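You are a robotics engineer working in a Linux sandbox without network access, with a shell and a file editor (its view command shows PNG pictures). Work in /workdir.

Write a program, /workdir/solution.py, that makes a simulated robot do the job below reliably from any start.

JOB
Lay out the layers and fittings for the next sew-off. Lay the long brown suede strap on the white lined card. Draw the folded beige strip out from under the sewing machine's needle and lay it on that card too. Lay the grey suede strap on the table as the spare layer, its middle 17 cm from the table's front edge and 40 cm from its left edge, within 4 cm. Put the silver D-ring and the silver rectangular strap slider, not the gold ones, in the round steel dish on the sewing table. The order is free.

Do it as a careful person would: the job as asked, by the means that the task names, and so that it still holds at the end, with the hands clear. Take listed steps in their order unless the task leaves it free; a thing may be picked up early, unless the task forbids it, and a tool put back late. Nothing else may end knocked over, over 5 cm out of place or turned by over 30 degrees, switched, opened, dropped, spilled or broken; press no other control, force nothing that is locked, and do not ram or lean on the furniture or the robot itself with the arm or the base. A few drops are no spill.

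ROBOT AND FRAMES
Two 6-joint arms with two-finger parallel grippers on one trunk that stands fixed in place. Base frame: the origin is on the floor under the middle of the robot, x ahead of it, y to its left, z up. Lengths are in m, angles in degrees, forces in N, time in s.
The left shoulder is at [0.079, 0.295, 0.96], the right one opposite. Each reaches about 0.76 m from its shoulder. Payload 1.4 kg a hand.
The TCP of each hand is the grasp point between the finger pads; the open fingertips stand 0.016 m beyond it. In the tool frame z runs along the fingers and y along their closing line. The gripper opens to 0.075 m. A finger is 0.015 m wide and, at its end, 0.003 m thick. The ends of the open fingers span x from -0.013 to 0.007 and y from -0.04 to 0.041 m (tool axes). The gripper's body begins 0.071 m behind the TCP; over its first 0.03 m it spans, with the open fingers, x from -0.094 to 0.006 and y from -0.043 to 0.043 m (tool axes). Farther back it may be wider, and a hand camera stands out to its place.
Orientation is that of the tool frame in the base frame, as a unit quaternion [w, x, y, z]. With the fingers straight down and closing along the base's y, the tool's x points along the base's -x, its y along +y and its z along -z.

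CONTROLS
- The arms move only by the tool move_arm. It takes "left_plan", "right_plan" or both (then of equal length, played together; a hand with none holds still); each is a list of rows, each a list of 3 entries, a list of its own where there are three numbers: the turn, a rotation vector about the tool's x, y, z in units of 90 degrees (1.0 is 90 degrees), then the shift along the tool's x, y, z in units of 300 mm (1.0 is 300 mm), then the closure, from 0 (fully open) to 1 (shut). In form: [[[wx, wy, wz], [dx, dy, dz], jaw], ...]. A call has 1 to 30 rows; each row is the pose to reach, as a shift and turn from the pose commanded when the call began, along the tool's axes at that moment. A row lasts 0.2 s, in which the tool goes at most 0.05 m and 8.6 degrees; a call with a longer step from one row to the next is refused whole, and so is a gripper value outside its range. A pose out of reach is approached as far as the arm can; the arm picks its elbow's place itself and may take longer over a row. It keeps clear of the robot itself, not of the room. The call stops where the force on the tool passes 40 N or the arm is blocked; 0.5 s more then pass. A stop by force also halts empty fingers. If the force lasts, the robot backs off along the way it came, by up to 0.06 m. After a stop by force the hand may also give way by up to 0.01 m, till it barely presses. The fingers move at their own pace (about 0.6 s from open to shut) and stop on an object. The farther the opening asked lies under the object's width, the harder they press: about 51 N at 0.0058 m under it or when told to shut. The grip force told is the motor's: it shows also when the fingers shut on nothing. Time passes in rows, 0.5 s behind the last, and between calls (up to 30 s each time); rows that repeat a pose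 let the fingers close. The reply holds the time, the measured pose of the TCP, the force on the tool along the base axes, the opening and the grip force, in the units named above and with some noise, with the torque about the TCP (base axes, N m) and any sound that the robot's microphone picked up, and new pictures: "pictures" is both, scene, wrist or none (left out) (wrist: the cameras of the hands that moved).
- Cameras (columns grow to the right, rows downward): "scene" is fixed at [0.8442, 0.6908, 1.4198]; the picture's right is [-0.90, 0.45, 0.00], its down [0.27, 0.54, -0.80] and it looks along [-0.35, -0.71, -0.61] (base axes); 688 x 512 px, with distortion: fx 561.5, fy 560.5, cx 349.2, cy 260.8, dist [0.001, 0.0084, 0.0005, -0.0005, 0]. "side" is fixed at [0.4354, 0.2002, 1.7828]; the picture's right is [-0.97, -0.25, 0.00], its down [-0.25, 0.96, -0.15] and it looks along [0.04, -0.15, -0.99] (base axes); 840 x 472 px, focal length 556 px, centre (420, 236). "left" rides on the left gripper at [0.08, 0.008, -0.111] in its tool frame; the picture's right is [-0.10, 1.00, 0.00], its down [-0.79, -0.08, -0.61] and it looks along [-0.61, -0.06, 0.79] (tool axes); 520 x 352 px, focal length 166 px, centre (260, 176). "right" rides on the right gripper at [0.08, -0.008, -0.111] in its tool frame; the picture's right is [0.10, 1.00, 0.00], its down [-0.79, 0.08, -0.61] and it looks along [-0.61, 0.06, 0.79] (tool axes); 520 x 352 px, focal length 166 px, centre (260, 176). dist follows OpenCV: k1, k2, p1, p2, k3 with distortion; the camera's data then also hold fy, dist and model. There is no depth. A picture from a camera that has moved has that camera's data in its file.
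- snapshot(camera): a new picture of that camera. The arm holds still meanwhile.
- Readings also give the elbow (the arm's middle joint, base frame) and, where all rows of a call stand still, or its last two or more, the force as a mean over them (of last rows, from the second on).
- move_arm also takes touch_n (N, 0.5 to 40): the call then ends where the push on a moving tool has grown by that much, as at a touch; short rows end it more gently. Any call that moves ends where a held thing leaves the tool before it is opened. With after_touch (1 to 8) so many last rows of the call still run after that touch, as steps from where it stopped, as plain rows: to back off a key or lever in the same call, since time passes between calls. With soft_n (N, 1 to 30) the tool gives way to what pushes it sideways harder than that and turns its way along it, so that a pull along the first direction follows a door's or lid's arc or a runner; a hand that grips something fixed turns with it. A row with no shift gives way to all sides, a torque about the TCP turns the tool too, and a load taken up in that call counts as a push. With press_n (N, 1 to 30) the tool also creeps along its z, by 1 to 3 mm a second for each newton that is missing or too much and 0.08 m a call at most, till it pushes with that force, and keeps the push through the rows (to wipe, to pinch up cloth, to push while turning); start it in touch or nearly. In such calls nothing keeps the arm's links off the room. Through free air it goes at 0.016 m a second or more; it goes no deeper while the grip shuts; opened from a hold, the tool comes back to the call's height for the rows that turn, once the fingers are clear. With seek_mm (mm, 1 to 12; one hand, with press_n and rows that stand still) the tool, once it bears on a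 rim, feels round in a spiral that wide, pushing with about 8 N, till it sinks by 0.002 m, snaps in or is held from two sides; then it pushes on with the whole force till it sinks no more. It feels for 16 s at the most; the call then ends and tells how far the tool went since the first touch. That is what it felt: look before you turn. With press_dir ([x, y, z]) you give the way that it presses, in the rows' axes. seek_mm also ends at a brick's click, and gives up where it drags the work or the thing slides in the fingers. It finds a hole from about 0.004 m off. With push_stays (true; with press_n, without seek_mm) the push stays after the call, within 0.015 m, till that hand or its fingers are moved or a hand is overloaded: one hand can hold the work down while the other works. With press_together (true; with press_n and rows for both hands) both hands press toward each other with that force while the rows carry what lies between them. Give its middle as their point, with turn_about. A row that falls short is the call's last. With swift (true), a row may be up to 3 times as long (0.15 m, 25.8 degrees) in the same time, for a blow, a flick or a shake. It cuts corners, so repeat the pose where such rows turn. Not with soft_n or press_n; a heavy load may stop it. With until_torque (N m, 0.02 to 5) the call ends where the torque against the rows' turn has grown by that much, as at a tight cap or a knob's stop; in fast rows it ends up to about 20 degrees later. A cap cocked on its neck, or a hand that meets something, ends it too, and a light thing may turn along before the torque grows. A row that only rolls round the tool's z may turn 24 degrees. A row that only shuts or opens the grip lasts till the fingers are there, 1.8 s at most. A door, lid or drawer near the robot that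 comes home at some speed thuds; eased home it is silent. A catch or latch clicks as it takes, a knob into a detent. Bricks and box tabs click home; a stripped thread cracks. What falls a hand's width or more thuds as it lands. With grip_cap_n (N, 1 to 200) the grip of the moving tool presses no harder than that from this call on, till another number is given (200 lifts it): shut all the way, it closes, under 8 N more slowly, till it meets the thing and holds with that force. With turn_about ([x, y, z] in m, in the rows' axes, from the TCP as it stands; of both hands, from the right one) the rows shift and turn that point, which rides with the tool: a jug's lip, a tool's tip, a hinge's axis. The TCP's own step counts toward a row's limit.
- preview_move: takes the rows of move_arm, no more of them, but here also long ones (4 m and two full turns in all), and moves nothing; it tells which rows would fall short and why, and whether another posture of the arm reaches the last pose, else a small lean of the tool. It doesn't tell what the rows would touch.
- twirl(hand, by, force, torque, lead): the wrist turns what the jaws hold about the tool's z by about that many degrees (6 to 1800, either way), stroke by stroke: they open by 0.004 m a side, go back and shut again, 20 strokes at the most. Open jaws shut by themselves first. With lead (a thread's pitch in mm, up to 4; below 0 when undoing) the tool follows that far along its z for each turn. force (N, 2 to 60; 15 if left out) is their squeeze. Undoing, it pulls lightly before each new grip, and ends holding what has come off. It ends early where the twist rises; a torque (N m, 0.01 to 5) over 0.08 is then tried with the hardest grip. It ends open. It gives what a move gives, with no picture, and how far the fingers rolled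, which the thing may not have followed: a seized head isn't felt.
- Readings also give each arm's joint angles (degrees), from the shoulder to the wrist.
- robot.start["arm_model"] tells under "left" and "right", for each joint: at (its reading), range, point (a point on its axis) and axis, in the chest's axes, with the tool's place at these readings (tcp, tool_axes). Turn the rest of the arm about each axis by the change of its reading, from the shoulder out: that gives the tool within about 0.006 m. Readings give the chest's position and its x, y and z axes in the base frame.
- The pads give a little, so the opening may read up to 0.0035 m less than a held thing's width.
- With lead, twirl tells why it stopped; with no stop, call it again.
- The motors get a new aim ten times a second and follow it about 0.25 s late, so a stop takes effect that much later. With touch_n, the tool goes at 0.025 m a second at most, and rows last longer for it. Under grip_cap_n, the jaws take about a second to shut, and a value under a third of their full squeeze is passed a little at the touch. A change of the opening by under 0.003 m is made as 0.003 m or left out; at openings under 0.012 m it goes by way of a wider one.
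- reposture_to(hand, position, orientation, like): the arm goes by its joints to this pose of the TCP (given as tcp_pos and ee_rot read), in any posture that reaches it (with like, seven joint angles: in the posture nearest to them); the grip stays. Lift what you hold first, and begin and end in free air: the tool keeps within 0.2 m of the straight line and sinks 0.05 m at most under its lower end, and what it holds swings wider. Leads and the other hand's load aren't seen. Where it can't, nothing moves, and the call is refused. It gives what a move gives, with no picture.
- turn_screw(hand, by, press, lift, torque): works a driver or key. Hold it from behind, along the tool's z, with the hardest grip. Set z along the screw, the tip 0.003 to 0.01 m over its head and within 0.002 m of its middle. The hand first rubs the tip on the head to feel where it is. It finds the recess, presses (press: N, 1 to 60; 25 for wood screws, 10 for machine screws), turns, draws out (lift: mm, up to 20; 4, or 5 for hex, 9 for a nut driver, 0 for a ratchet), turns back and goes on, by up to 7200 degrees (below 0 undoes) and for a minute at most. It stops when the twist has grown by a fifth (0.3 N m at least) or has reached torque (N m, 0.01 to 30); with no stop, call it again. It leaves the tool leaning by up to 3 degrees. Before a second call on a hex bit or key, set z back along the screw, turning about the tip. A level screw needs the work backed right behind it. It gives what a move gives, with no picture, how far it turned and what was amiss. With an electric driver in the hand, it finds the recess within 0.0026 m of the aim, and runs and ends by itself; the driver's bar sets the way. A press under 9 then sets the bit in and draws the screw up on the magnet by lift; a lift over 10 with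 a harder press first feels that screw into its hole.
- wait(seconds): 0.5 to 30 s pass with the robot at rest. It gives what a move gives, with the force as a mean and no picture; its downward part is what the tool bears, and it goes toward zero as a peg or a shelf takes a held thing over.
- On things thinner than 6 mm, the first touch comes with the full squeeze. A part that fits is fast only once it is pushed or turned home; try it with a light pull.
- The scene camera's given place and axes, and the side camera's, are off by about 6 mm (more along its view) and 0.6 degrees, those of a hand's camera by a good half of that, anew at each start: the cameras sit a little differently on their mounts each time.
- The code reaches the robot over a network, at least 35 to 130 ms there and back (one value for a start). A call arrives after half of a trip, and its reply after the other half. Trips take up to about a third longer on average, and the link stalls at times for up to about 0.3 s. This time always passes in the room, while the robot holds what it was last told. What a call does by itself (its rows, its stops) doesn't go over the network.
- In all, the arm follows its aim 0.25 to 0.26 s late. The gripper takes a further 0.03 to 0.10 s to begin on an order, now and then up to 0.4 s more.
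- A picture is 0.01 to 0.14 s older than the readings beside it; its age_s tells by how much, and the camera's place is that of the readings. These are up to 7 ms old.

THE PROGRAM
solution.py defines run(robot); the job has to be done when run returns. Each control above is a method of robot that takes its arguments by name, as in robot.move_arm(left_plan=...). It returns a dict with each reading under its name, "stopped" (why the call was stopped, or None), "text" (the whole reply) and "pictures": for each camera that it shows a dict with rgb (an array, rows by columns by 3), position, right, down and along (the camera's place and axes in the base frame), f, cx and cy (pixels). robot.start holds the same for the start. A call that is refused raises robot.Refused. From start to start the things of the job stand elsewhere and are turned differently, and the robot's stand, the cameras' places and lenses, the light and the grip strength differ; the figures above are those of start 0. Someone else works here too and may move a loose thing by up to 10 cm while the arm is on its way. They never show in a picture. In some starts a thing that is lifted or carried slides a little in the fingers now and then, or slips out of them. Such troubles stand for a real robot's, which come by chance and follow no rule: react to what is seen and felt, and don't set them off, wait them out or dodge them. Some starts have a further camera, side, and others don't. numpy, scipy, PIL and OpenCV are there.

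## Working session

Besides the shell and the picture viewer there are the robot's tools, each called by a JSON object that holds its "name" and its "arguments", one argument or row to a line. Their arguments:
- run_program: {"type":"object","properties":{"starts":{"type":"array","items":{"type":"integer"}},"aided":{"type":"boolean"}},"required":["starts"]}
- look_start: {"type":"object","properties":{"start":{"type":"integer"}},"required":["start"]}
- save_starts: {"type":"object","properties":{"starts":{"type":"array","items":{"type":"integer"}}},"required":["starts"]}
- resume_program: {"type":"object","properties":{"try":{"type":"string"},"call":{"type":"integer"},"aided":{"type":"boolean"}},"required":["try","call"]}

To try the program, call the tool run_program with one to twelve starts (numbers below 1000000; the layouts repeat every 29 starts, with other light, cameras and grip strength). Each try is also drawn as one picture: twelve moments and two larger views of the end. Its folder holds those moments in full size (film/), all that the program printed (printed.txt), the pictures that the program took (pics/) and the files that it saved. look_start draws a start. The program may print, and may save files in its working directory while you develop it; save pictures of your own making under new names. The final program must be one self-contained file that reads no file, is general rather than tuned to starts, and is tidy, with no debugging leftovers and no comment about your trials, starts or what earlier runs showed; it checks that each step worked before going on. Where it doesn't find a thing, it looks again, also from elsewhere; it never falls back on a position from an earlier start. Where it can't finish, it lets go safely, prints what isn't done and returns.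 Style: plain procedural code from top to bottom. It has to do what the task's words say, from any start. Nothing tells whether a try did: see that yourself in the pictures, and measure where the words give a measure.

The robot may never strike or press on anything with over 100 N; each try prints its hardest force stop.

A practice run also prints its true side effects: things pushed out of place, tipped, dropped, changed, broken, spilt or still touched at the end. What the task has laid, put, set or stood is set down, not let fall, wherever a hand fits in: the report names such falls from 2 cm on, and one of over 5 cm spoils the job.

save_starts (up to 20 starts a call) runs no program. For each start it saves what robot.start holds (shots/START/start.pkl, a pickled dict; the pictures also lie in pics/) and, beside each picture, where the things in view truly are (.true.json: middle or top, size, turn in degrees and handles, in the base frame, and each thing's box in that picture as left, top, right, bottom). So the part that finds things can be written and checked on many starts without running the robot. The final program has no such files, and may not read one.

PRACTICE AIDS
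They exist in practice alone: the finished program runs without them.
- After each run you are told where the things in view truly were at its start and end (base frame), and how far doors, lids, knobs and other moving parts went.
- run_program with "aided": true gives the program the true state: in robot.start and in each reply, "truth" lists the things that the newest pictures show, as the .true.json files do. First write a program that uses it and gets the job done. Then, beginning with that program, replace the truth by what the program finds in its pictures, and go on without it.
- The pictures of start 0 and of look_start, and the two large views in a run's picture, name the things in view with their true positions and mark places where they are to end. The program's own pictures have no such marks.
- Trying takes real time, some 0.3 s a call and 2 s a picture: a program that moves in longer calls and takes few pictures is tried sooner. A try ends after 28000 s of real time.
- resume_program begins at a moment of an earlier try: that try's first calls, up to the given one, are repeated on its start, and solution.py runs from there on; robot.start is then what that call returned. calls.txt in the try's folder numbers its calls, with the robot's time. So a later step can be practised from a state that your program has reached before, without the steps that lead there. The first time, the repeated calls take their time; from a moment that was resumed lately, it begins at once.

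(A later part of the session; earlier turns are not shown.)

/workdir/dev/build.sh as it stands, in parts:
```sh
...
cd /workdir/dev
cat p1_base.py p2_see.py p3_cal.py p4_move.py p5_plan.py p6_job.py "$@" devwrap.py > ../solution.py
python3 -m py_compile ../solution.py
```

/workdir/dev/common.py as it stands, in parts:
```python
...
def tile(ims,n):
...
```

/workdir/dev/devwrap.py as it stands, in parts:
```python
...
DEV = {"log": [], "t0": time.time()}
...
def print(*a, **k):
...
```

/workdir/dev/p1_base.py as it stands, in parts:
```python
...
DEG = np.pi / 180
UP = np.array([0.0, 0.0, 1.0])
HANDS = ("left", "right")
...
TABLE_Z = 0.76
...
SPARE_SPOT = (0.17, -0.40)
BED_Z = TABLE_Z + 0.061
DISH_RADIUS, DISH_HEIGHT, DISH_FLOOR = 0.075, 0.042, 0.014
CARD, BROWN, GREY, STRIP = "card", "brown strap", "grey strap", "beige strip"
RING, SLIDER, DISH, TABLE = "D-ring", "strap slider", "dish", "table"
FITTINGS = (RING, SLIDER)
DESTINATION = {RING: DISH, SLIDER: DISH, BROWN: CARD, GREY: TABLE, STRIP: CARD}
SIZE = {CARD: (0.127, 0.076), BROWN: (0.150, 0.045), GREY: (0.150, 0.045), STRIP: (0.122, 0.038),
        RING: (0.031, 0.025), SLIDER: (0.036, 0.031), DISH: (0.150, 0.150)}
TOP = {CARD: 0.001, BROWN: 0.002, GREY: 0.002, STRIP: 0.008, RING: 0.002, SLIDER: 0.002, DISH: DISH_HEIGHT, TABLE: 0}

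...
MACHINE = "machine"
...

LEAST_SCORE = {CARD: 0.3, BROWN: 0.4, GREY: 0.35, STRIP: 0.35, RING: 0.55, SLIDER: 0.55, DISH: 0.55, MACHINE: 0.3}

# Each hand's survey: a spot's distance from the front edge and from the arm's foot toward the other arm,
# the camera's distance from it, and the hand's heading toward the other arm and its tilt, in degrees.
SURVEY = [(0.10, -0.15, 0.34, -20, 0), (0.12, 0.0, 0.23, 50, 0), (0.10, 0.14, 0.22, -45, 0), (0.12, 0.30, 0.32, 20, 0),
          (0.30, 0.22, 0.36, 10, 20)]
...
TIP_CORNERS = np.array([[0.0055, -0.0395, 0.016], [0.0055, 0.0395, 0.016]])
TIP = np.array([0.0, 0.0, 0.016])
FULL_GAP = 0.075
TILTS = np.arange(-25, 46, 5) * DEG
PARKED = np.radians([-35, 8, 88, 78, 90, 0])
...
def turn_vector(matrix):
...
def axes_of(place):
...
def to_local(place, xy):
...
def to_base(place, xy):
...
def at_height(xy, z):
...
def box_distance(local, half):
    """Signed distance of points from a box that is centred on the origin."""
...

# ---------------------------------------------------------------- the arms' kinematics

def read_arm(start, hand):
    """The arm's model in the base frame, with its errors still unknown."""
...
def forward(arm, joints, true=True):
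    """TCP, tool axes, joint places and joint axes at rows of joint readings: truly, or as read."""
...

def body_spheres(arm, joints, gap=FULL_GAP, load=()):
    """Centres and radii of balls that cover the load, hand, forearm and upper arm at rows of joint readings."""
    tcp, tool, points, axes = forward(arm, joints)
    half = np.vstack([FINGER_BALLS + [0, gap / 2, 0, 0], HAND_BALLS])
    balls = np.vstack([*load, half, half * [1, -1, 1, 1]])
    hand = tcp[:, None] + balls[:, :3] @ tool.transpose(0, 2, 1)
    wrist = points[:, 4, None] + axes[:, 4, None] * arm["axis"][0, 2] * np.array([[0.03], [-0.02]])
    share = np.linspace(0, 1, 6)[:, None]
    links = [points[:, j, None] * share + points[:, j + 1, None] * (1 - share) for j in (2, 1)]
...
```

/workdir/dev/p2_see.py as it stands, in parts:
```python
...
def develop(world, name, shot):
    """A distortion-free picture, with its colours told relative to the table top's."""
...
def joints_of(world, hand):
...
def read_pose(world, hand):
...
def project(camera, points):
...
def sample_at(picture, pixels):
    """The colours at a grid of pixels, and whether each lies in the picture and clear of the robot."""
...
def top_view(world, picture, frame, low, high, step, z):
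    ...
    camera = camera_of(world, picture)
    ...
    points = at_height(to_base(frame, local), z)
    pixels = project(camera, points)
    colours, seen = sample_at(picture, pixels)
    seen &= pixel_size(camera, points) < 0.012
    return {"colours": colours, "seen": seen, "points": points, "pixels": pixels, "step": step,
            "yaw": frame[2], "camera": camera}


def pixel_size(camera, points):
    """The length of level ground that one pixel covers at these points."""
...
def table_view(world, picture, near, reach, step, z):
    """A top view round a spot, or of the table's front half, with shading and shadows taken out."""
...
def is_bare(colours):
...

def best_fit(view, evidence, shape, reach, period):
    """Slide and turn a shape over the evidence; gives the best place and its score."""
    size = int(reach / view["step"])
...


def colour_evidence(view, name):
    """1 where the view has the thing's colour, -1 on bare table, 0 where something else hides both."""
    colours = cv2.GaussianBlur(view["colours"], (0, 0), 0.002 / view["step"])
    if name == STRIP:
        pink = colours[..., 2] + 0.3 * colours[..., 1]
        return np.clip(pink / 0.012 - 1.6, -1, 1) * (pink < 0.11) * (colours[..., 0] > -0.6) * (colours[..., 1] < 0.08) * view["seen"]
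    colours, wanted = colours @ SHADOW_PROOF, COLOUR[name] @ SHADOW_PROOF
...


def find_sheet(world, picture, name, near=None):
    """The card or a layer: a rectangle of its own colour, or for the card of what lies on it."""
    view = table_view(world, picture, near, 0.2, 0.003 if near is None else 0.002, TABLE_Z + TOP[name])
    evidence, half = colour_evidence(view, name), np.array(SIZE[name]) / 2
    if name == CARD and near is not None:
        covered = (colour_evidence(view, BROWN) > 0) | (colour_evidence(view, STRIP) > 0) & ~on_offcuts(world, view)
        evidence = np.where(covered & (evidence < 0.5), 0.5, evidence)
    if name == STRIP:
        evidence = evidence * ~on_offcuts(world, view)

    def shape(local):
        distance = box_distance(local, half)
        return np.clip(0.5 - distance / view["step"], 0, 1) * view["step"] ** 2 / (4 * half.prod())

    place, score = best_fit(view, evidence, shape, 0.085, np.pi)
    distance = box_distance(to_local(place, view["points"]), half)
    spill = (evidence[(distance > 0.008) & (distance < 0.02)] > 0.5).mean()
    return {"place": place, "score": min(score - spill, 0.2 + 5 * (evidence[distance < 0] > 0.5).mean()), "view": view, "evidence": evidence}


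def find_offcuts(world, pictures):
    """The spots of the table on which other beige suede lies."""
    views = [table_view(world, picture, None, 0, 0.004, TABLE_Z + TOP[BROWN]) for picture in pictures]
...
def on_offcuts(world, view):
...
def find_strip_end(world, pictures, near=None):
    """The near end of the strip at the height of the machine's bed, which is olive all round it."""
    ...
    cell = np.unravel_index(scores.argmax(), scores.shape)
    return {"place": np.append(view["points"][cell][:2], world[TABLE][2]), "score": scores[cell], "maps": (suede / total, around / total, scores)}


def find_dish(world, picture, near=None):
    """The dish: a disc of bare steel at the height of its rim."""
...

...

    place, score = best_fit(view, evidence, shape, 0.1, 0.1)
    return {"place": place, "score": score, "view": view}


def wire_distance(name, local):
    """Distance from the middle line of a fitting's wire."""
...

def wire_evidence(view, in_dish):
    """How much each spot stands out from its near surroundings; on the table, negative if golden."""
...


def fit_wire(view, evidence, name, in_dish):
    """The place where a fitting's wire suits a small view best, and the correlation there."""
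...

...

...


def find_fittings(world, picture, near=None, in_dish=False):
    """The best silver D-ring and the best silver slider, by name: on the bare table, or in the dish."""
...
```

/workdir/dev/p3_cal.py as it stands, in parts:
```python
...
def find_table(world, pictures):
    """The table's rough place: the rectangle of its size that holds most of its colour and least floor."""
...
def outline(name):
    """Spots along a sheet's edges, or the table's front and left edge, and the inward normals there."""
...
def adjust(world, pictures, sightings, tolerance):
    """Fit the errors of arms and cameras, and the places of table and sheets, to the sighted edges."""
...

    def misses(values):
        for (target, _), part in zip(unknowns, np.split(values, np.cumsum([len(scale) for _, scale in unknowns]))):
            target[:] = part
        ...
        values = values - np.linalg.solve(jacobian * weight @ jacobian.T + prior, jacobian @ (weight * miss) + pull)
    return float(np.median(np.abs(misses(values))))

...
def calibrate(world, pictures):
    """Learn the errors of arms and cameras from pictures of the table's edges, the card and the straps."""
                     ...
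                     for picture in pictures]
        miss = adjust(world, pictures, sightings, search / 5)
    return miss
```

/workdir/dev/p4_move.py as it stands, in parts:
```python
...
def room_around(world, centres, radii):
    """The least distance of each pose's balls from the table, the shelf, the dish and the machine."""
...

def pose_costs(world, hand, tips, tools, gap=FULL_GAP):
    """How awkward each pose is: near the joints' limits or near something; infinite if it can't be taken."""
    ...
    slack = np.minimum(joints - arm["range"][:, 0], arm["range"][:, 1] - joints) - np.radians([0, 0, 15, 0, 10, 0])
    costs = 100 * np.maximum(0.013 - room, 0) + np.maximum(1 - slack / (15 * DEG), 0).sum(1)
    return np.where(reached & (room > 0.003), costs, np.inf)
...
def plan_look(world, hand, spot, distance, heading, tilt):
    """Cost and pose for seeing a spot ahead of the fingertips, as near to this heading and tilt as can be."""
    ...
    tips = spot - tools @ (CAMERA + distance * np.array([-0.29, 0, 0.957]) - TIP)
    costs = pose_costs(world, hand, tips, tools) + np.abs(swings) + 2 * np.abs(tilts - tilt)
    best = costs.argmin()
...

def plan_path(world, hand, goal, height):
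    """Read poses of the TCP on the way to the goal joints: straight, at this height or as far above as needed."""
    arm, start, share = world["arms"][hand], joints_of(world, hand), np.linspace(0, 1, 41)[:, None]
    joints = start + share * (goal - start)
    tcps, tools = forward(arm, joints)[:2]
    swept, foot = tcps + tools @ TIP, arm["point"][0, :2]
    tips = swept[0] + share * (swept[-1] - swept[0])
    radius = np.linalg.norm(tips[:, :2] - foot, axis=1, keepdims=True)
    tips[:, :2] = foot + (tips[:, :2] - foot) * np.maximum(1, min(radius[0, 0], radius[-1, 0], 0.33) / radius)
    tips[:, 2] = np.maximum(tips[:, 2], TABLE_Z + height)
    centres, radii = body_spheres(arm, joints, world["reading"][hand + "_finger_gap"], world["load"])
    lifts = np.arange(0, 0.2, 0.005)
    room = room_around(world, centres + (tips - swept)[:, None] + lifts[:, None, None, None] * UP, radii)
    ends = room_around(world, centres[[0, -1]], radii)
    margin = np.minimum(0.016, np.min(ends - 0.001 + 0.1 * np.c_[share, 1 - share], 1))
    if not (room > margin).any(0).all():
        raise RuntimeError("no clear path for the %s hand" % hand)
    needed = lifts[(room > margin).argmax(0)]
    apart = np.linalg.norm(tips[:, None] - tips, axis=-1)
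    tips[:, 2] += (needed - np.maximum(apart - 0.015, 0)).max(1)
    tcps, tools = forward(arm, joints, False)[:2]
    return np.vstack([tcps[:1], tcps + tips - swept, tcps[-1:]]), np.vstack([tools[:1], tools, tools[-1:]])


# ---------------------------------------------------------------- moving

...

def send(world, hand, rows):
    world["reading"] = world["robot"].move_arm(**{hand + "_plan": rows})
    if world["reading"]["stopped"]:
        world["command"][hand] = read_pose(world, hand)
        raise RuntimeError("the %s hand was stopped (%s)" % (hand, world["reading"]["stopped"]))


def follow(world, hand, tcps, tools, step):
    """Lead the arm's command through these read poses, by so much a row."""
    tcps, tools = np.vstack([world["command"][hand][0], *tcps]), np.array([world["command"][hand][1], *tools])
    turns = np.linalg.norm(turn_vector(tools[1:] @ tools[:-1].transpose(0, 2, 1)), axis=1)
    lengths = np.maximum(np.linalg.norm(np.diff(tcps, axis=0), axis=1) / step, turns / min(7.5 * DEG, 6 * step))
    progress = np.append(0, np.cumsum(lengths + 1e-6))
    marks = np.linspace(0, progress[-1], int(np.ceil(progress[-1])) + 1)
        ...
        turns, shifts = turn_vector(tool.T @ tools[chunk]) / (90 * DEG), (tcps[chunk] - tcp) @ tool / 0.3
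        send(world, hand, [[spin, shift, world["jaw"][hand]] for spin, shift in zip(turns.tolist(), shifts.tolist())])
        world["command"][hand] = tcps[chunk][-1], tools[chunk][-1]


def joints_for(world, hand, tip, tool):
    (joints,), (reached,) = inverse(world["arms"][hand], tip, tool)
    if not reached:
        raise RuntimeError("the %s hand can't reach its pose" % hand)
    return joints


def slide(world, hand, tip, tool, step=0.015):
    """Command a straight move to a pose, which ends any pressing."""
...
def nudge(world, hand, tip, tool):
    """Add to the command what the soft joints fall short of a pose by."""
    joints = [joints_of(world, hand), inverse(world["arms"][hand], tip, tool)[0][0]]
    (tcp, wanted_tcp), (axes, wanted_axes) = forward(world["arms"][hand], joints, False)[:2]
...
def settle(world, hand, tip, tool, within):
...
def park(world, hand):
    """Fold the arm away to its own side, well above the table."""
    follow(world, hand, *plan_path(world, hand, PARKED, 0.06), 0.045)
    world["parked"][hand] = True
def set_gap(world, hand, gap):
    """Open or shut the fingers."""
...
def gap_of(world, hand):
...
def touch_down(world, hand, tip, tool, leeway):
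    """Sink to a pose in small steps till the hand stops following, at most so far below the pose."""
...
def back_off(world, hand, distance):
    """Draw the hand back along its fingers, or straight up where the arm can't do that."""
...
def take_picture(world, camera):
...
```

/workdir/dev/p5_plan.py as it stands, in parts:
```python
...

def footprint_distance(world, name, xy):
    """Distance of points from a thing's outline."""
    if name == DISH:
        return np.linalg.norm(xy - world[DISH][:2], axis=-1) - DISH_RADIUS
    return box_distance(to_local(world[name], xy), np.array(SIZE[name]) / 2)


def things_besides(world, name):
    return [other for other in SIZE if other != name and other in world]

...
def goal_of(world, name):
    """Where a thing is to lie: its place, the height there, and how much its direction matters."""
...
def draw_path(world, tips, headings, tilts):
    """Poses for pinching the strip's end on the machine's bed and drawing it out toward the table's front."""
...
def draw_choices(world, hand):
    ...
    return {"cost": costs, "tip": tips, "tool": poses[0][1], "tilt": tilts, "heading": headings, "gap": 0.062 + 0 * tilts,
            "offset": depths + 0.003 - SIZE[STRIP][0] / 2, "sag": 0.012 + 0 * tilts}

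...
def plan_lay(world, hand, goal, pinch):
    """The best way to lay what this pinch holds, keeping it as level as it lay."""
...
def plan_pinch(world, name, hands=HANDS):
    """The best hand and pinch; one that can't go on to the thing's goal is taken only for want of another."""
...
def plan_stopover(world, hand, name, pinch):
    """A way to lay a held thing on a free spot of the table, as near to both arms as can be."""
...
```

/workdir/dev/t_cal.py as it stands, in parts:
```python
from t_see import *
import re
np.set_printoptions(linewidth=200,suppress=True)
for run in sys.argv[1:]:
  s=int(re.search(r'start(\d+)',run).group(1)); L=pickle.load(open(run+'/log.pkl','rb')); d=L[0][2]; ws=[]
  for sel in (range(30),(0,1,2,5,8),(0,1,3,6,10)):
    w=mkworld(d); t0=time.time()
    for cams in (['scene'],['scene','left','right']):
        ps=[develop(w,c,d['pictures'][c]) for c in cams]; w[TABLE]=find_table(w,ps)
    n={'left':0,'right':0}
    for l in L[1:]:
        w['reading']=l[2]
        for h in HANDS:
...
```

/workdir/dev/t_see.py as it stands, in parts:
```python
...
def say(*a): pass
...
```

View /workdir/dev/out/a.png

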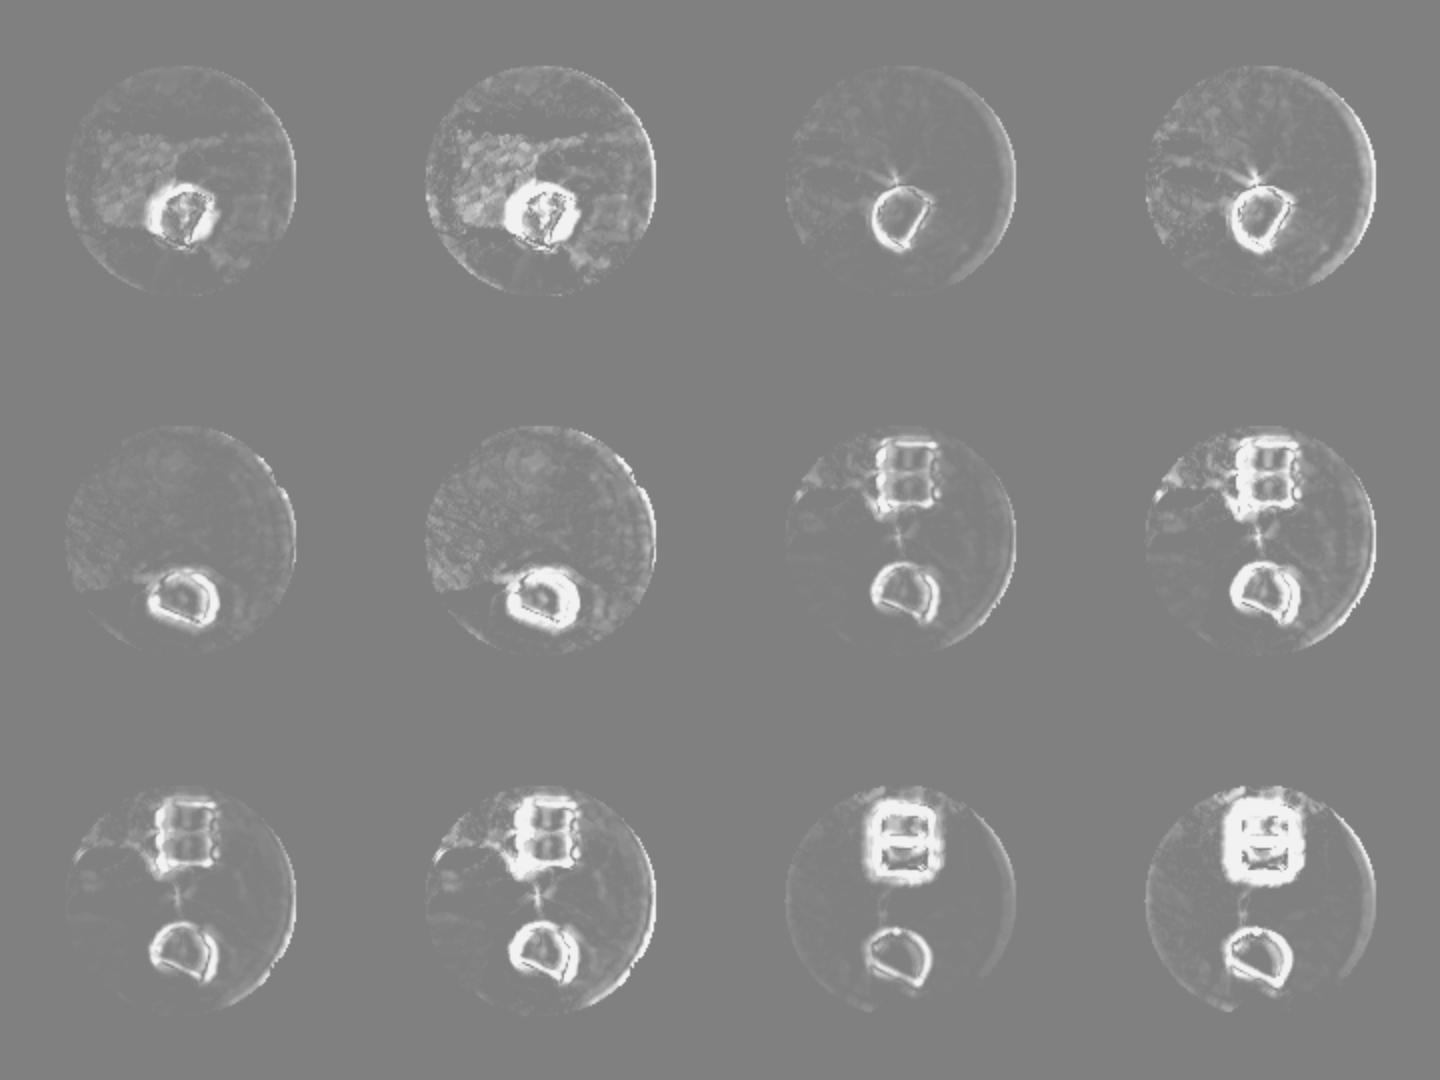

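```bash
cd /workdir/dev && python3 - <<'E'
import re
def sub(f,a,b):
    s=open(f).read(); assert s.count(a)==1,(f,a,s.count(a)); open(f,'w').write(s.replace(a,b))
def subfn(f,name,new):
    s=open(f).read(); m=re.search(r'^def %s\(.*?(?=^def |^# -----|\Z)'%name,s,re.S|re.M); assert m,name
    open(f,'w').write(s[:m.start()]+(new.strip('\n')+'\n\n\n' if new else '')+s[m.end():])
open('ed.py','w').write('''import re
def sub(f,a,b):
    s=open(f).read(); assert s.count(a)==1,(f,a,s.count(a)); open(f,'w').write(s.replace(a,b))
def subfn(f,name,new):
    s=open(f).read(); m=re.search(r'^def %s\\(.*?(?=^def |^# -----|\\Z)'%name,s,re.S|re.M); assert m,name
    open(f,'w').write(s[:m.start()]+(new.strip('\\n')+'\\n\\n\\n' if new else '')+s[m.end():])
''')
subfn('p1_base.py','inverse','''
def inverse(arm, tips, tools, joints=None):
    """Joint readings that truly bring the fingertips to these poses, and whether each is reached.

    Where a joint comes to its end, the hand's direction gives way before its place does.
    """
    tools = np.reshape(tools, (-1, 3, 3))
    if joints is None:
        wrists = tips + tools @ WRIST - arm["point"][0]
        joints = np.tile(np.radians([0, 40, 75, 45, 90, 0]), (len(tools), 1))
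        joints[:, 0] = np.arctan2(wrists[:, 1], wrists[:, 0]) * arm["axis"][0, 2]
    low, high = arm["range"].T + np.radians([[3, 3, 18, 4, 8, 4], [-3, -3, -12, -4, -8, -4]])
    for _ in range(25):
        tcp, tool, points, axes = forward(arm, joints)
        reached = tcp + tool @ TIP
        miss = np.c_[tips - reached, 0.05 * turn_vector(tools @ tool.transpose(0, 2, 1))]
        jacobian = np.concatenate([np.cross(axes, reached[:, None] - points), 0.05 * axes], 2)
        for _ in range(2):
            step = np.linalg.solve(jacobian @ jacobian.transpose(0, 2, 1) + 1e-4 * np.eye(6), jacobian @ miss[..., None])[..., 0]
            jacobian[(joints <= low) & (step < 0) | (joints >= high) & (step > 0)] = 0
        joints = np.clip(joints + step / np.maximum(1, 2 * np.abs(step).max(1, keepdims=True)), low, high)
    return joints, np.linalg.norm(miss, axis=1) < 0.0004
''')
sub('p1_base.py','TIP = np.array([0.0, 0.0, 0.016])\n','TIP = np.array([0.0, 0.0, 0.016])\nWRIST = np.array([-0.044, 0.0, -0.183])\n')
sub('p1_base.py','STRIP: 0.008, RING','STRIP: 0.016, RING')
sub('p1_base.py','1.0])\n\n\n\n\ndef body','1.0])\n\n\ndef body')

# ---- seeing
sub('p2_see.py','''    return {"colours": colours, "seen": seen, "points": points, "pixels": pixels, "step": step,
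            "yaw": frame[2], "camera": camera}''','''    return {"colours": colours, "shaded": colours, "seen": seen, "points": points, "step": step, "yaw": frame[2], "camera": camera}''')
sub('p2_see.py','''    pixels = project(camera, points)
    colours, seen = sample_at(picture, pixels)
''','''    colours, seen = sample_at(picture, project(camera, points))
''')
sub('p2_see.py','''    colours = cv2.GaussianBlur(view["colours"], (0, 0), 0.002 / view["step"])
    if name == STRIP:''','''    colours = cv2.GaussianBlur(view["shaded" if name == STRIP else "colours"], (0, 0), 0.002 / view["step"])
    if name == STRIP:''')
sub('p2_see.py','(colours[..., 0] > -0.6) * (colours[..., 1] < 0.08)','(colours[..., 0] > -0.9) * (colours[..., 1] < 0.08)')
subfn('p2_see.py','best_fit','''
def best_fit(view, evidence, shape, reach, period, last=None):
    """Slide and turn a shape over the evidence; gives the best place, or the last if nearly as good, and its score."""
    size = int(reach / view["step"])
    grid = np.stack(np.meshgrid(*[np.arange(-size, size + 1) * view["step"]] * 2), -1)
    padded = np.pad(evidence.astype(np.float32), size)
    angles, corner = np.arange(0, period, 12 * DEG), np.zeros(2, int)
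    for _ in range(2):
        scores = np.array([cv2.matchTemplate(padded, shape(to_local(np.array([0, 0, a]), grid)).astype(np.float32), cv2.TM_CCORR)
                           for a in angles])
        best, *cell = np.unravel_index(scores.argmax(), scores.shape)
        place = np.append(view["points"][tuple(corner + cell)][:2], angles[best] + view["yaw"])
        corner = np.maximum(np.array(cell) - 6, 0)
        padded = padded[corner[0]:cell[0] + 7 + 2 * size, corner[1]:cell[1] + 7 + 2 * size]
        angles = angles[best] + np.arange(-9, 9.1, 1.5) * DEG
    if last is not None and (shape(to_local(last, view["points"])) * evidence).sum() > scores.max() - 0.12:
        place = last
    return place, float(scores.max())
''')
subfn('p2_see.py','find_sheet','''
def find_sheet(world, picture, name, near=None):
    """The card or a layer: a rectangle of its own colour, or in part of the layers that may lie on it."""
    view = table_view(world, picture, near, 0.2, 0.003 if near is None else 0.002, TABLE_Z + TOP[name])
    evidence, half = colour_evidence(view, name), np.array(SIZE[name]) / 2
    if name == STRIP:
        evidence = evidence * ~on_offcuts(world, view)
    own = evidence > 0.5
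    for cover in COVERS.get(name, ()):
        if near is not None and cover in world:
            covered = (colour_evidence(view, cover) > 0) & (footprint_distance(world, cover, view["points"]) < 0.04)
            evidence = np.where(covered & ~own, 0.5, evidence)

    def shape(local):
        distance = box_distance(local, half)
        return np.clip(0.5 - distance / view["step"], 0, 1) * view["step"] ** 2 / (4 * half.prod())

    place, score = best_fit(view, evidence, shape, 0.085, np.pi, world.get(name) if name == CARD else None)
    distance = box_distance(to_local(place, view["points"]), half)
    spill = own[(distance > 0.008) & (distance < 0.02)].mean()
    return {"place": place, "score": float(min(score - spill, 0.25 + 5 * own[distance < 0].mean()))}
''')
sub('p1_base.py','SIZE = {CARD','COVERS = {CARD: (BROWN, STRIP), BROWN: (STRIP,)}\nSIZE = {CARD')
sub('p2_see.py',''', "maps": (suede / total, around / total, scores)}''','}')
sub('p2_see.py','''    place, score = best_fit(view, evidence, shape, 0.1, 0.1)
    return {"place": place, "score": score, "view": view}''','''    place, score = best_fit(view, evidence, shape, 0.1, 0.1, world.get(DISH) if near is not None else None)
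    return {"place": place, "score": score}''')
subfn('p2_see.py','wire_evidence','')
subfn('p2_see.py','fit_wire','''
def fit_wire(view, evidence, name):
    """The place where a fitting's wire suits a small view best, and the correlation there."""
    blur = float(np.hypot(0.0014, 0.7 * pixel_size(view["camera"], view["points"].mean((0, 1)))))

    def shape(local):
        wire, disc = np.exp(-0.5 * (wire_distance(name, local) / blur) ** 2), np.linalg.norm(local, axis=-1) < 0.025
        wire = (wire - wire[disc].mean()) * disc
        return wire / np.linalg.norm(wire)

    place, score = best_fit(view, evidence, shape, 0.025, 2 * np.pi if name == RING else np.pi)
    patch = evidence[np.linalg.norm(to_local(place, view["points"]), axis=-1) < 0.025]
    return {"place": place, "score": float(score / (np.linalg.norm(patch - patch.mean()) + 0.3))}
''')
subfn('p2_see.py','find_fittings','''
def find_fittings(world, picture, near=None):
    """The best silver D-ring and the best silver slider on the table, by name. Silver is bluer than the table, gold isn't."""
    view = table_view(world, picture, near, 0.14, 0.001, TABLE_Z + TOP[RING])
    levels = np.clip(view["colours"] * 100 + 160, 0, 255).astype(np.uint8)
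    apart = (levels - cv2.medianBlur(levels, 21).astype(np.float32)) / 100
    evidence = np.clip(0.6 * np.abs(apart[..., 0]) + 2.5 * apart[..., 1], -0.4, 0.4) * view["seen"]
    radius = np.hypot(*np.meshgrid(*[np.arange(-28, 29) * 0.001] * 2))
    hoop, around = (radius > 0.009) & (radius < 0.019), (radius > 0.022) & (radius < 0.028)
    promise = cv2.filter2D(evidence, -1, hoop / hoop.sum()) - cv2.filter2D(np.abs(evidence), -1, around / around.sum())
    bare = view["seen"] & is_bare(cv2.blur(view["colours"], (5, 5)))
    promise[cv2.filter2D(bare.astype(np.float32), -1, around / around.sum()) < 0.45] = 0
    promise[pixel_size(view["camera"], view["points"]) > 0.003] = 0
    found = {}
    for _ in range(6):
        row, column = np.unravel_index(promise.argmax(), promise.shape)
        if promise[row, column] < 0.005:
            break
        cv2.circle(promise, (int(column), int(row)), 22, 0, -1)
        window = np.s_[max(row - 32, 0):row + 33, max(column - 32, 0):column + 33]
        fits = {name: fit_wire(dict(view, points=view["points"][window]), evidence[window], name) for name in FITTINGS}
        name = max(fits, key=lambda key: fits[key]["score"])
        wire = wire_distance(name, to_local(fits[name]["place"], view["points"][window])) < 0.002
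        if view["colours"][window][wire][:, 1].mean() > 0.02 and (name not in found or fits[name]["score"] > found[name]["score"]):
            found[name] = fits[name]
    return found


def find_in_dish(world, picture, name):
    """A fitting on the dish's shiny floor, apart from the other fitting: thin lines, be they bright or dark."""
    view = table_view(world, picture, world[DISH], 0.08, 0.001, TABLE_Z + DISH_FLOOR + TOP[name])
    bright, disc = view["colours"][..., 0].copy(), cv2.getStructuringElement(cv2.MORPH_ELLIPSE, (7, 7))
    lines = cv2.morphologyEx(bright, cv2.MORPH_CLOSE, disc) - cv2.morphologyEx(bright, cv2.MORPH_OPEN, disc)
    floor = view["seen"] & (footprint_distance(world, DISH, view["points"]) < -0.016)
    other = FITTINGS[name == RING]
    if other in world:
        floor &= footprint_distance(world, other, view["points"]) > 0.003
    return fit_wire(view, np.minimum(lines, 0.4) * floor, name)
''')
subfn('p5_plan.py','footprint_distance','')
sub('p1_base.py','''

# ---------------------------------------------------------------- the arms' kinematics''','''

def footprint_distance(world, name, xy):
    """Signed distance of points from a thing's outline."""
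    local = to_local(world[name], xy)
    return np.linalg.norm(local, axis=-1) - DISH_RADIUS if name == DISH else box_distance(local, np.array(SIZE[name]) / 2)


# ---------------------------------------------------------------- the arms' kinematics''')

# ---- moving
sub('p4_move.py','def pose_costs(world, hand, tips, tools, gap=FULL_GAP):','def pose_costs(world, hand, tips, tools, gap=FULL_GAP, margin=0.013):')
sub('p4_move.py','100 * np.maximum(0.013 - room, 0)','100 * np.maximum(margin - room, 0)')
sub('p4_move.py','costs = pose_costs(world, hand, tips, tools) + np.abs(swings)','costs = pose_costs(world, hand, tips, tools, margin=0.035) + np.abs(swings)')
subfn('p4_move.py','plan_path','''
def plan_path(world, hand, goal, height):
    """Rows of joints on the way to the goal: straight and at this height, but bent up and back round what is in the way."""
    arm, start, share = world["arms"][hand], joints_of(world, hand), np.linspace(0, 1, 41)[:, None]
    joints = start + share * (goal - start)
    tcps, tools = forward(arm, joints)[:2]
    swept, foot = tcps + tools @ TIP, arm["point"][0, :2]
    tips = swept[0] + share * (swept[-1] - swept[0])
    radius = np.linalg.norm(tips[:, :2] - foot, axis=1, keepdims=True)
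    tips[:, :2] = foot + (tips[:, :2] - foot) * np.maximum(1, min(radius[0, 0], radius[-1, 0], 0.33) / radius)
    tips[:, 2] = np.maximum(tips[:, 2], TABLE_Z + height)
    centres, radii = body_spheres(arm, joints, gap_of(world, hand), world["load"])
    margin = np.minimum(0.016, np.min(room_around(world, centres[[0, -1]], radii) - 0.001 + 0.1 * np.c_[share, 1 - share], 1))
    amounts, detours = np.arange(0, 0.2, 0.005), []
    for way in (UP, np.append(-axes_of(world[TABLE])[0], 0.7)):
        clear = room_around(world, centres + (tips - swept)[:, None] + amounts[:, None, None, None] * way, radii) > margin
        needed = (amounts[clear.argmax(0)] - np.maximum(np.linalg.norm(tips[:, None] - tips, axis=-1) - 0.015, 0)).max(1)
        if clear.any(0).all():
            detours.append(needed[:, None] * way)
    if not detours:
        raise RuntimeError("there is no clear path for the %s hand" % hand)
    detour = min(detours, key=lambda shifts: np.abs(shifts * [2, 2, 1]).max())
    say("  detour", detour[np.abs(detour).sum(1).argmax()].round(3)) if np.abs(detour).max() > 0.04 else 0
    return np.vstack([start, inverse(arm, tips + detour, tools, joints)[0], goal])
''')
subfn('p4_move.py','send','''
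def send(world, hand, rows):
    """Play rows on one hand; tells whether it got through all of them."""
    reading = world["reading"] = world["robot"].move_arm(**{hand + "_plan": rows})
    fell_short = "out of reach" in reading["text"]
    if fell_short or reading["stopped"]:
        say("SHORT", [line for line in reading["text"].split("\\n") if "out of reach" in line])
        world["command"][hand] = read_pose(world, hand)
    if reading["stopped"]:
        raise RuntimeError("the %s hand was stopped (%s)" % (hand, reading["stopped"]))
    return not fell_short
''')
sub('p4_move.py','''by so much a row."""''','''by so much a row; tells whether it got through."""''')
sub('p4_move.py','''        send(world, hand, [[spin, shift, world["jaw"][hand]] for spin, shift in zip(turns.tolist(), shifts.tolist())])
        world["command"][hand] = tcps[chunk][-1], tools[chunk][-1]
''','''        if not send(world, hand, [[spin, shift, world["jaw"][hand]] for spin, shift in zip(turns.tolist(), shifts.tolist())]):
            return False
        world["command"][hand] = tcps[chunk][-1], tools[chunk][-1]
    return True
''')
subfn('p4_move.py','pose_of','''
def tip_pose(arm, joints):
    """Where the fingertips truly are at these joint readings, and the tool's axes."""
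    (tcp,), (tool,) = forward(arm, joints)[:2]
    return tcp + tool @ TIP, tool


def pose_of(world, hand):
    return tip_pose(world["arms"][hand], joints_of(world, hand))
''')
subfn('p4_move.py','joints_for','''
def joints_for(world, hand, tip, tool):
    (joints,), _ = inverse(world["arms"][hand], tip, tool)
    if np.linalg.norm(tip_pose(world["arms"][hand], joints)[0] - tip) > 0.01:
        raise RuntimeError("the %s hand can't reach its pose" % hand)
    return joints
''')
sub('p4_move.py','inverse(world["arms"][hand], tip, tool)[0][0]]','joints_for(world, hand, tip, tool)]')
subfn('p4_move.py','travel','''
def go_to(world, hand, joints, height, step):
    for _ in range(3):
        if follow(world, hand, *forward(world["arms"][hand], plan_path(world, hand, joints, height), False)[:2], step):
            return


def travel(world, hand, tip, tool, height=0.05, within=0.02):
    """Go to a pose by a clear path, with the other arm out of the way."""
    other, joints = HANDS[hand == "left"], joints_for(world, hand, tip, tool)
    if not world["parked"][other]:
        park(world, other)
    world["parked"][hand] = False
    go_to(world, hand, joints, height, 0.02 if world["load"] else 0.04)
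    settle(world, hand, *tip_pose(world["arms"][hand], joints), within)
''')
sub('p4_move.py','follow(world, hand, *plan_path(world, hand, PARKED, 0.06), 0.045)','go_to(world, hand, PARKED, 0.06, 0.045)')
sub('p5_plan.py','"sag": 0.012 + 0 * tilts','"sag": 0.018 + 0 * tilts')
E
cat > p6_job.py <<'E'
# ---------------------------------------------------------------- keeping track of the things

def find(world, picture, name, near=None):
    """The thing's place and score in this picture, or None if it doesn't show clearly."""
    if name in FITTINGS:
        found = find_fittings(world, picture, near).get(name)
    else:
        found = find_dish(world, picture, near) if name == DISH else find_sheet(world, picture, name, near)
    say("  find", picture["name"], name, found and (found["place"].round(3), round(found["score"], 2))) if near is not None else 0
    return found if found and found["score"] > LEAST_SCORE[name] else None


def update(world, picture, name, near=None):
    """Note where a thing shows near a spot or its last place; tells whether it showed."""
    found = picture and name in world and find(world, picture, name, world[name][:2]) if near is None else picture and find(world, picture, name, near)
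    if found:
        world[name] = found["place"]
    return bool(found)


def shows_in_dish(world, picture, name):
    """Whether this picture shows the fitting in the dish; notes its place if so."""
    found = update(world, picture, DISH) and find_in_dish(world, picture, name)
    say("  in dish", name, found and (found["place"].round(3), round(found["score"], 2)))
    if found and found["score"] > LEAST_SCORE_IN_DISH:
        world[name] = found["place"]
        return True
    return False


def look_at(world, spot, distance, heading, tilt=0.0, hands=HANDS):
    """A picture of a spot by the hand that gets there best, or None if none does."""
    plans = {hand: plan_look(world, hand, spot, distance, world[TABLE][2] + heading * DEG, tilt * DEG) for hand in hands}
    hand = min(plans, key=lambda key: plans[key][0] + 0.7 * world["parked"][key])
    cost, tip, tool = plans[hand]
    if not np.isfinite(cost) or not attempt(travel, world, hand, tip, tool):
        return None
    set_gap(world, hand, FULL_GAP)
    return take_picture(world, hand)


def look_for(world, name):
    """Look for a thing from three sides where it was last, then all along the table's front; forget it if it isn't there."""
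    spots = list(to_base(world[TABLE], [(0.17, -along) for along in np.arange(0.1, 1.4, 0.17)]))
    if name in world:
        spots = [world[name][:2]] * 3 + sorted(spots, key=lambda spot: np.linalg.norm(spot - world[name][:2]))
    for count, spot in enumerate(spots):
        picture = look_at(world, at_height(spot, TABLE_Z), 0.22 if name in FITTINGS else 0.28, (0, 50, -50)[count % 3])
        by_dish = name in FITTINGS and DISH in world and footprint_distance(world, DISH, spot) < 0.05
        if update(world, picture, name, spot) or by_dish and shows_in_dish(world, picture, name):
            return
    world.pop(name, None)
    raise RuntimeError("the %s can't be found" % name)


def look_for_strip_end(world):
    """Find the strip's near end from two sides; until it is moved, it also tells where the machine stands."""
    spots = [world["strip end"]] if "strip end" in world else []
    spots += list(to_base(world[TABLE], [(0.35, -along) for along in np.arange(0.3, 1.2, 0.2)]))
    for spot in spots:
        pictures = [look_at(world, at_height(spot, BED_Z), 0.27, heading, 20) for heading in (-15, 15)]
        pictures = [picture for picture in pictures if picture]
        found = pictures and find_strip_end(world, pictures, spot[:2])
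        say("strip end", found and (found["place"], found["score"], to_local(world[TABLE], found["place"])))
        if found and found["score"] > LEAST_SCORE[MACHINE]:
            world["strip end"] = found["place"]
            if not world["strip moved"]:
                world[MACHINE] = found["place"]
            return
    raise RuntimeError("the %s can't be found on the machine" % STRIP)


def survey(world):
    """Find the table, look over its front half with both hands, calibrate, and find the things."""
    shots = world["reading"]["pictures"]
    for names in (["scene"], shots, shots):
        pictures = [develop(world, name, shots[name]) for name in names]
        world[TABLE] = find_table(world, pictures)
    note_best(world, [picture for picture in pictures if picture["name"] not in HANDS], DISH)
    for hand, inward in zip(HANDS, (-1, 1)):
        foot = to_local(world[TABLE], world["arms"][hand]["point"][0])
        for back, across, distance, heading, tilt in SURVEY:
            spot = at_height(to_base(world[TABLE], (back, foot[1] + inward * across)), TABLE_Z)
            pictures.append(look_at(world, spot, distance, heading * inward, tilt, [hand]))
    attempt(park, world, "right")
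    pictures += [take_picture(world, name) for name in shots if name not in HANDS]
    pictures = [picture for picture in pictures if picture]
    calibrate(world, pictures)
    for name in (DISH, RING, SLIDER):
        note_best(world, pictures, name)
    world["offcuts"] = find_offcuts(world, pictures)
    found = find_strip_end(world, pictures)
    say("strip end", found["place"], found["score"], to_local(world[TABLE], found["place"]), {name: world[name].round(3) for name in SIZE if name in world})
    if found["score"] > LEAST_SCORE[MACHINE]:
        world[MACHINE] = world["strip end"] = found["place"]


def note_best(world, pictures, name):
    """Note the place at which most of these pictures show a thing, from the one that shows it best."""
    finds = [found for found in (find(world, picture, name) for picture in pictures) if found]

    def support(found):
        return found["score"] + sum(other["score"] - 0.5 for other in finds if np.linalg.norm(other["place"][:2] - found["place"][:2]) < 0.015)

    if finds:
        world[name] = max(finds, key=support)["place"]


def is_in_place(world, name):
    """Whether a thing, where it was last seen, lies as the job asks."""
    if name not in world or DESTINATION[name] not in world:
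        return False
    local = to_local(world[DESTINATION[name]], world[name])
    if name == GREY:
        return np.linalg.norm(local - SPARE_SPOT) < 0.03
    return np.linalg.norm(local) < DISH_RADIUS - 0.015 if name in FITTINGS else (np.abs(local) < (0.035, 0.03)).all()


def inspect(world, names):
    """See where these things, which lay together when last seen, are now."""
    names = [name for name in names if name in world]
    picture = names and look_at(world, at_height(world[names[0]], TABLE_Z), 0.22, 0)
    for name in names:
        if not (name in FITTINGS and shows_in_dish(world, picture, name) or update(world, picture, name)):
            attempt(look_for, world, name)


# ---------------------------------------------------------------- moving the things

def grip(world, name, pinch):
    """Come down round the thing, shut the fingers and check that they hold it."""
    hand = pinch["hand"]
    slide(world, hand, pinch["tip"] + 0.014 * UP, pinch["tool"], 0.012)
    settle(world, hand, pinch["tip"] + 0.014 * UP, pinch["tool"], 0.004)
    if touch_down(world, hand, pinch["tip"], pinch["tool"], 0.009) > 0.01:
        raise RuntimeError("the fingers met something beside the %s" % name)
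    set_gap(world, hand, 0)
    say("gap", gap_of(world, hand), world["reading"][hand + "_finger_force"], (pose_of(world, hand)[0] - pinch["tip"]).round(4))
    if not holds(world, hand):
        raise RuntimeError("the fingers missed the %s" % name)
    ahead = np.append(pinch["tool"][[1, 0], 1] * [1, -1], 0) @ pinch["tool"]
    radius = 0.006 if name in FITTINGS else 0.015
    spread = np.linspace(-1, 1, 7) * (SIZE[name][0] / 2 - radius) - pinch["offset"]
    world["load"] = [np.append(TIP + along * ahead + (radius - pinch["sag"]) * UP @ pinch["tool"], radius) for along in spread]
    world["pinch"] = pinch


def holds(world, hand):
    return world["jaw"][hand] == 1 and gap_of(world, hand) > 0.001


def pick_up(world, name):
    """Bring a hand over the thing and look, till it lies where the pinch is planned; pinch and lift it."""
    for _ in range(5):
        pinch, planned = plan_pinch(world, name), world[name]
        hand = pinch["hand"]
        travel(world, hand, pinch["tip"] + 0.055 * UP, pinch["tool"], within=0.008)
        set_gap(world, hand, FULL_GAP)
        picture = take_picture(world, hand)
        for other in FITTINGS:
            if other != name and other in world and footprint_distance(world, other, planned) < 0.08 and not is_in_place(world, other):
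                update(world, picture, other)
        if not update(world, picture, name):
            look_for(world, name)
        elif np.linalg.norm(world[name][:2] - planned[:2]) < 0.015:
            pinch = plan_pinch(world, name, [hand])
            travel(world, hand, pinch["tip"] + 0.04 * UP, pinch["tool"], 0.04)
            set_gap(world, hand, pinch["gap"])
            grip(world, name, pinch)
            return slide(world, hand, pinch["tip"] + 0.028 * UP, pinch["tool"])
    raise RuntimeError("the %s doesn't stay put" % name)


def draw_out(world):
    """Pinch the strip's near end and draw it out from under the needle."""
    look_for_strip_end(world)
    pinch = plan_pinch(world, STRIP)
    hand, poses = pinch["hand"], draw_path(world, pinch["tip"], pinch["heading"], pinch["tilt"])
    travel(world, hand, *poses[2], 0.09, 0.006)
    set_gap(world, hand, pinch["gap"])
    world["strip moved"] = True
    grip(world, STRIP, pinch)
    for pose in poses[1:]:
        slide(world, hand, *pose, 0.008)


def check_destination(world, name, cameras):
    """Look whether the dish or the card is still where it was, with these cameras till one shows it."""
    if name != GREY:
        any(update(world, take_picture(world, camera), DESTINATION[name]) for camera in cameras)


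def hover(world, name, lay):
    """Carry the held thing low, but clear of the other layers, to just above where it is to be laid."""
    height = 0.045 if name in FITTINGS else 0.03
    travel(world, world["pinch"]["hand"], lay["tip"] + height * UP, lay["tool"], 0.03 + world["pinch"]["sag"], 0.008)


def carry(world, name):
    """Carry the held thing to its goal, or to a free spot if this hand can't get there; gives the way to lay it."""
    pinch, fixed = world["pinch"], list(world["camera errors"])[::-1]
    check_destination(world, name, fixed)
    for _ in range(4):
        goal = goal_of(world, name)
        lay = plan_lay(world, pinch["hand"], goal, pinch)
        say("lay cost %.1f tilt %d heading %d" % (lay["cost"], lay["tilt"] / DEG, lay["heading"] / DEG))
        if not np.isfinite(lay["cost"]):
            break
        hover(world, name, lay)
        check_destination(world, name, [pinch["hand"]] + fixed)
        if np.linalg.norm(goal_of(world, name)["place"][:2] - goal["place"][:2]) < 0.006:
            return lay
    return carry_aside(world, name)


def carry_aside(world, name):
    lay = plan_stopover(world, world["pinch"]["hand"], name, world["pinch"])
    hover(world, name, lay)
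    return lay


def set_down(world, name, lay):
    """Lower the held thing till it rests, let go of it and draw the hand clear."""
    hand = world["pinch"]["hand"]
    touch_down(world, hand, lay["tip"], lay["tool"], 0.005 + world["pinch"]["sag"] / 2)
    if not holds(world, hand):
        raise RuntimeError("the %s slipped out of the fingers" % name)
    slide(world, hand, pose_of(world, hand)[0] + 0.003 * UP, lay["tool"])
    say("release", gap_of(world, hand), (pose_of(world, hand)[0] - lay["tip"]).round(4))
    set_gap(world, hand, gap_of(world, hand) + (0.014 if name in FITTINGS else 0.052))
    note_dropped(world, name)
    back_off(world, hand, 0.07)


def note_dropped(world, name):
    """The held thing has left the hand; note where to look for it."""
    tip, tool = pose_of(world, world["pinch"]["hand"])
    heading = np.arctan2(-tool[0, 1], tool[1, 1])
    if name == STRIP and STRIP not in world and to_local(world[MACHINE], tip)[0] > -0.07:
        world["strip end"] = np.append(tip[:2], world[MACHINE][2])
    else:
        world[name] = np.append(to_base(np.append(tip[:2], heading), (-world["pinch"]["offset"], 0)), heading)
    world["load"] = []


def transfer(world, name):
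    """Move one thing to its goal, unless it turns out to lie there."""
    for needed in (DESTINATION[name], name):
        if needed not in world and needed != STRIP:
            look_for(world, needed)
    if is_in_place(world, name):
        return
    if name in world:
        pick_up(world, name)
    else:
        draw_out(world)
    set_down(world, name, carry(world, name))


def put_aside(world, name):
    set_down(world, name, carry_aside(world, name))


def recover(world, name):
    """After a mishap, put down what is still held, or note where it fell, and draw the hand clear."""
    hand = world["pinch"]["hand"] if world["load"] else None
    if hand and holds(world, hand):
        attempt(put_aside, world, name)
    if world["load"] and holds(world, hand):
        tip, tool = pose_of(world, hand)
        attempt(set_down, world, name, {"tip": at_height(tip, TABLE_Z), "tool": tool})
    if world["load"]:
        note_dropped(world, name)
    for hand in HANDS:
        if not world["parked"][hand]:
            attempt(back_off, world, hand, 0.06)


def attempt(action, world, *arguments):
    """Do a step; tells whether it went without a mishap."""
    try:
        action(world, *arguments)
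    except (RuntimeError, world["robot"].Refused) as mishap:
        print("Mishap: %s." % mishap)
        return False
    return True


def lay_out(world):
    """Move each thing till it is seen in its place; then look all over once more, and mend what isn't right."""
    tries = dict.fromkeys(DESTINATION, 0)
    for _ in range(3):
        for name in DESTINATION:
            while not is_in_place(world, name) and tries[name] < 6:
                tries[name] += 1
                say("=====", name)
                if not attempt(transfer, world, name):
                    recover(world, name)
                inspect(world, [name, CARD] if DESTINATION[name] == CARD else [name])
        say("===== final")
        for names in ([STRIP, BROWN, CARD], [GREY], FITTINGS):
            inspect(world, names)
        if all(is_in_place(world, name) for name in DESTINATION):
            return


def run(robot):
    start = robot.start
    world = {"robot": robot, "reading": start, "arms": {hand: read_arm(start, hand) for hand in HANDS},
             "camera errors": {name: np.zeros(6) for name in start["pictures"] if name not in HANDS},
             "jaw": dict.fromkeys(HANDS, 0.0), "parked": dict.fromkeys(HANDS, False), "load": [], "strip moved": False}
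    world["command"] = {hand: read_pose(world, hand) for hand in HANDS}
    DEV["world"] = world
    if attempt(survey, world):
        attempt(lay_out, world)
    for hand in HANDS:
        if not world["parked"][hand]:
            attempt(park, world, hand)
    missing = [name for name in DESTINATION if not is_in_place(world, name)]
    print("Not done: %s." % ", ".join(missing) if missing else "All is laid out.")
E
python3 - <<'E'
import os; os.chdir('/workdir/dev')
from ed import *
sub('p1_base.py','DISH: 0.55, MACHINE: 0.3}\n','DISH: 0.55, MACHINE: 0.3}\nLEAST_SCORE_IN_DISH = 0.42\n')
sub('p3_cal.py','''        miss = adjust(world, pictures, sightings, search / 5)
    return miss''','''        adjust(world, pictures, sightings, search / 5)''')
sub('p3_cal.py','''    return float(np.median(np.abs(misses(values))))''','''    misses(values)
    say("miss", np.median(np.abs(misses(values))).round(2)) if tolerance < 1 else 0''')
sub('p6_job.py','''    found = picture and name in world and find(world, picture, name, world[name][:2]) if near is None else picture and find(world, picture, name, near)
''','''    near = world.get(name) if near is None else near
    found = picture and near is not None and find(world, picture, name, near)
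''')
E
./build.sh; cat t_plan.py
```

```text
from t_see import *
def full(s):
    d=load(s); w=mkworld(d,s); w.update(places(s)); w['load']=[]; w['parked']={'left':True,'right':True}
    w['strip end']=w[MACHINE]=np.r_[to_base(w[TABLE],[0.356,-0.66]),w[TABLE][2]]
    return w
if __name__=='__main__':
  for s in range(29):
    w=full(s); t0=time.time(); p=plan_pinch(w,STRIP); g=goal_of(w,STRIP); l=plan_lay(w,p['hand'],g,p)
    print(s,p['hand'][0],'%.1f t%d s%d | lay %.1f t%d turn %d'%(p['cost'],round(p['tilt']/DEG),round((p['heading']-w[TABLE][2])/DEG),l['cost'],round(l['tilt']/DEG),round(wrap(l['heading']-w[CARD][2],np.pi)/DEG)),end=' || ' if s%3<2 else '\n')
```

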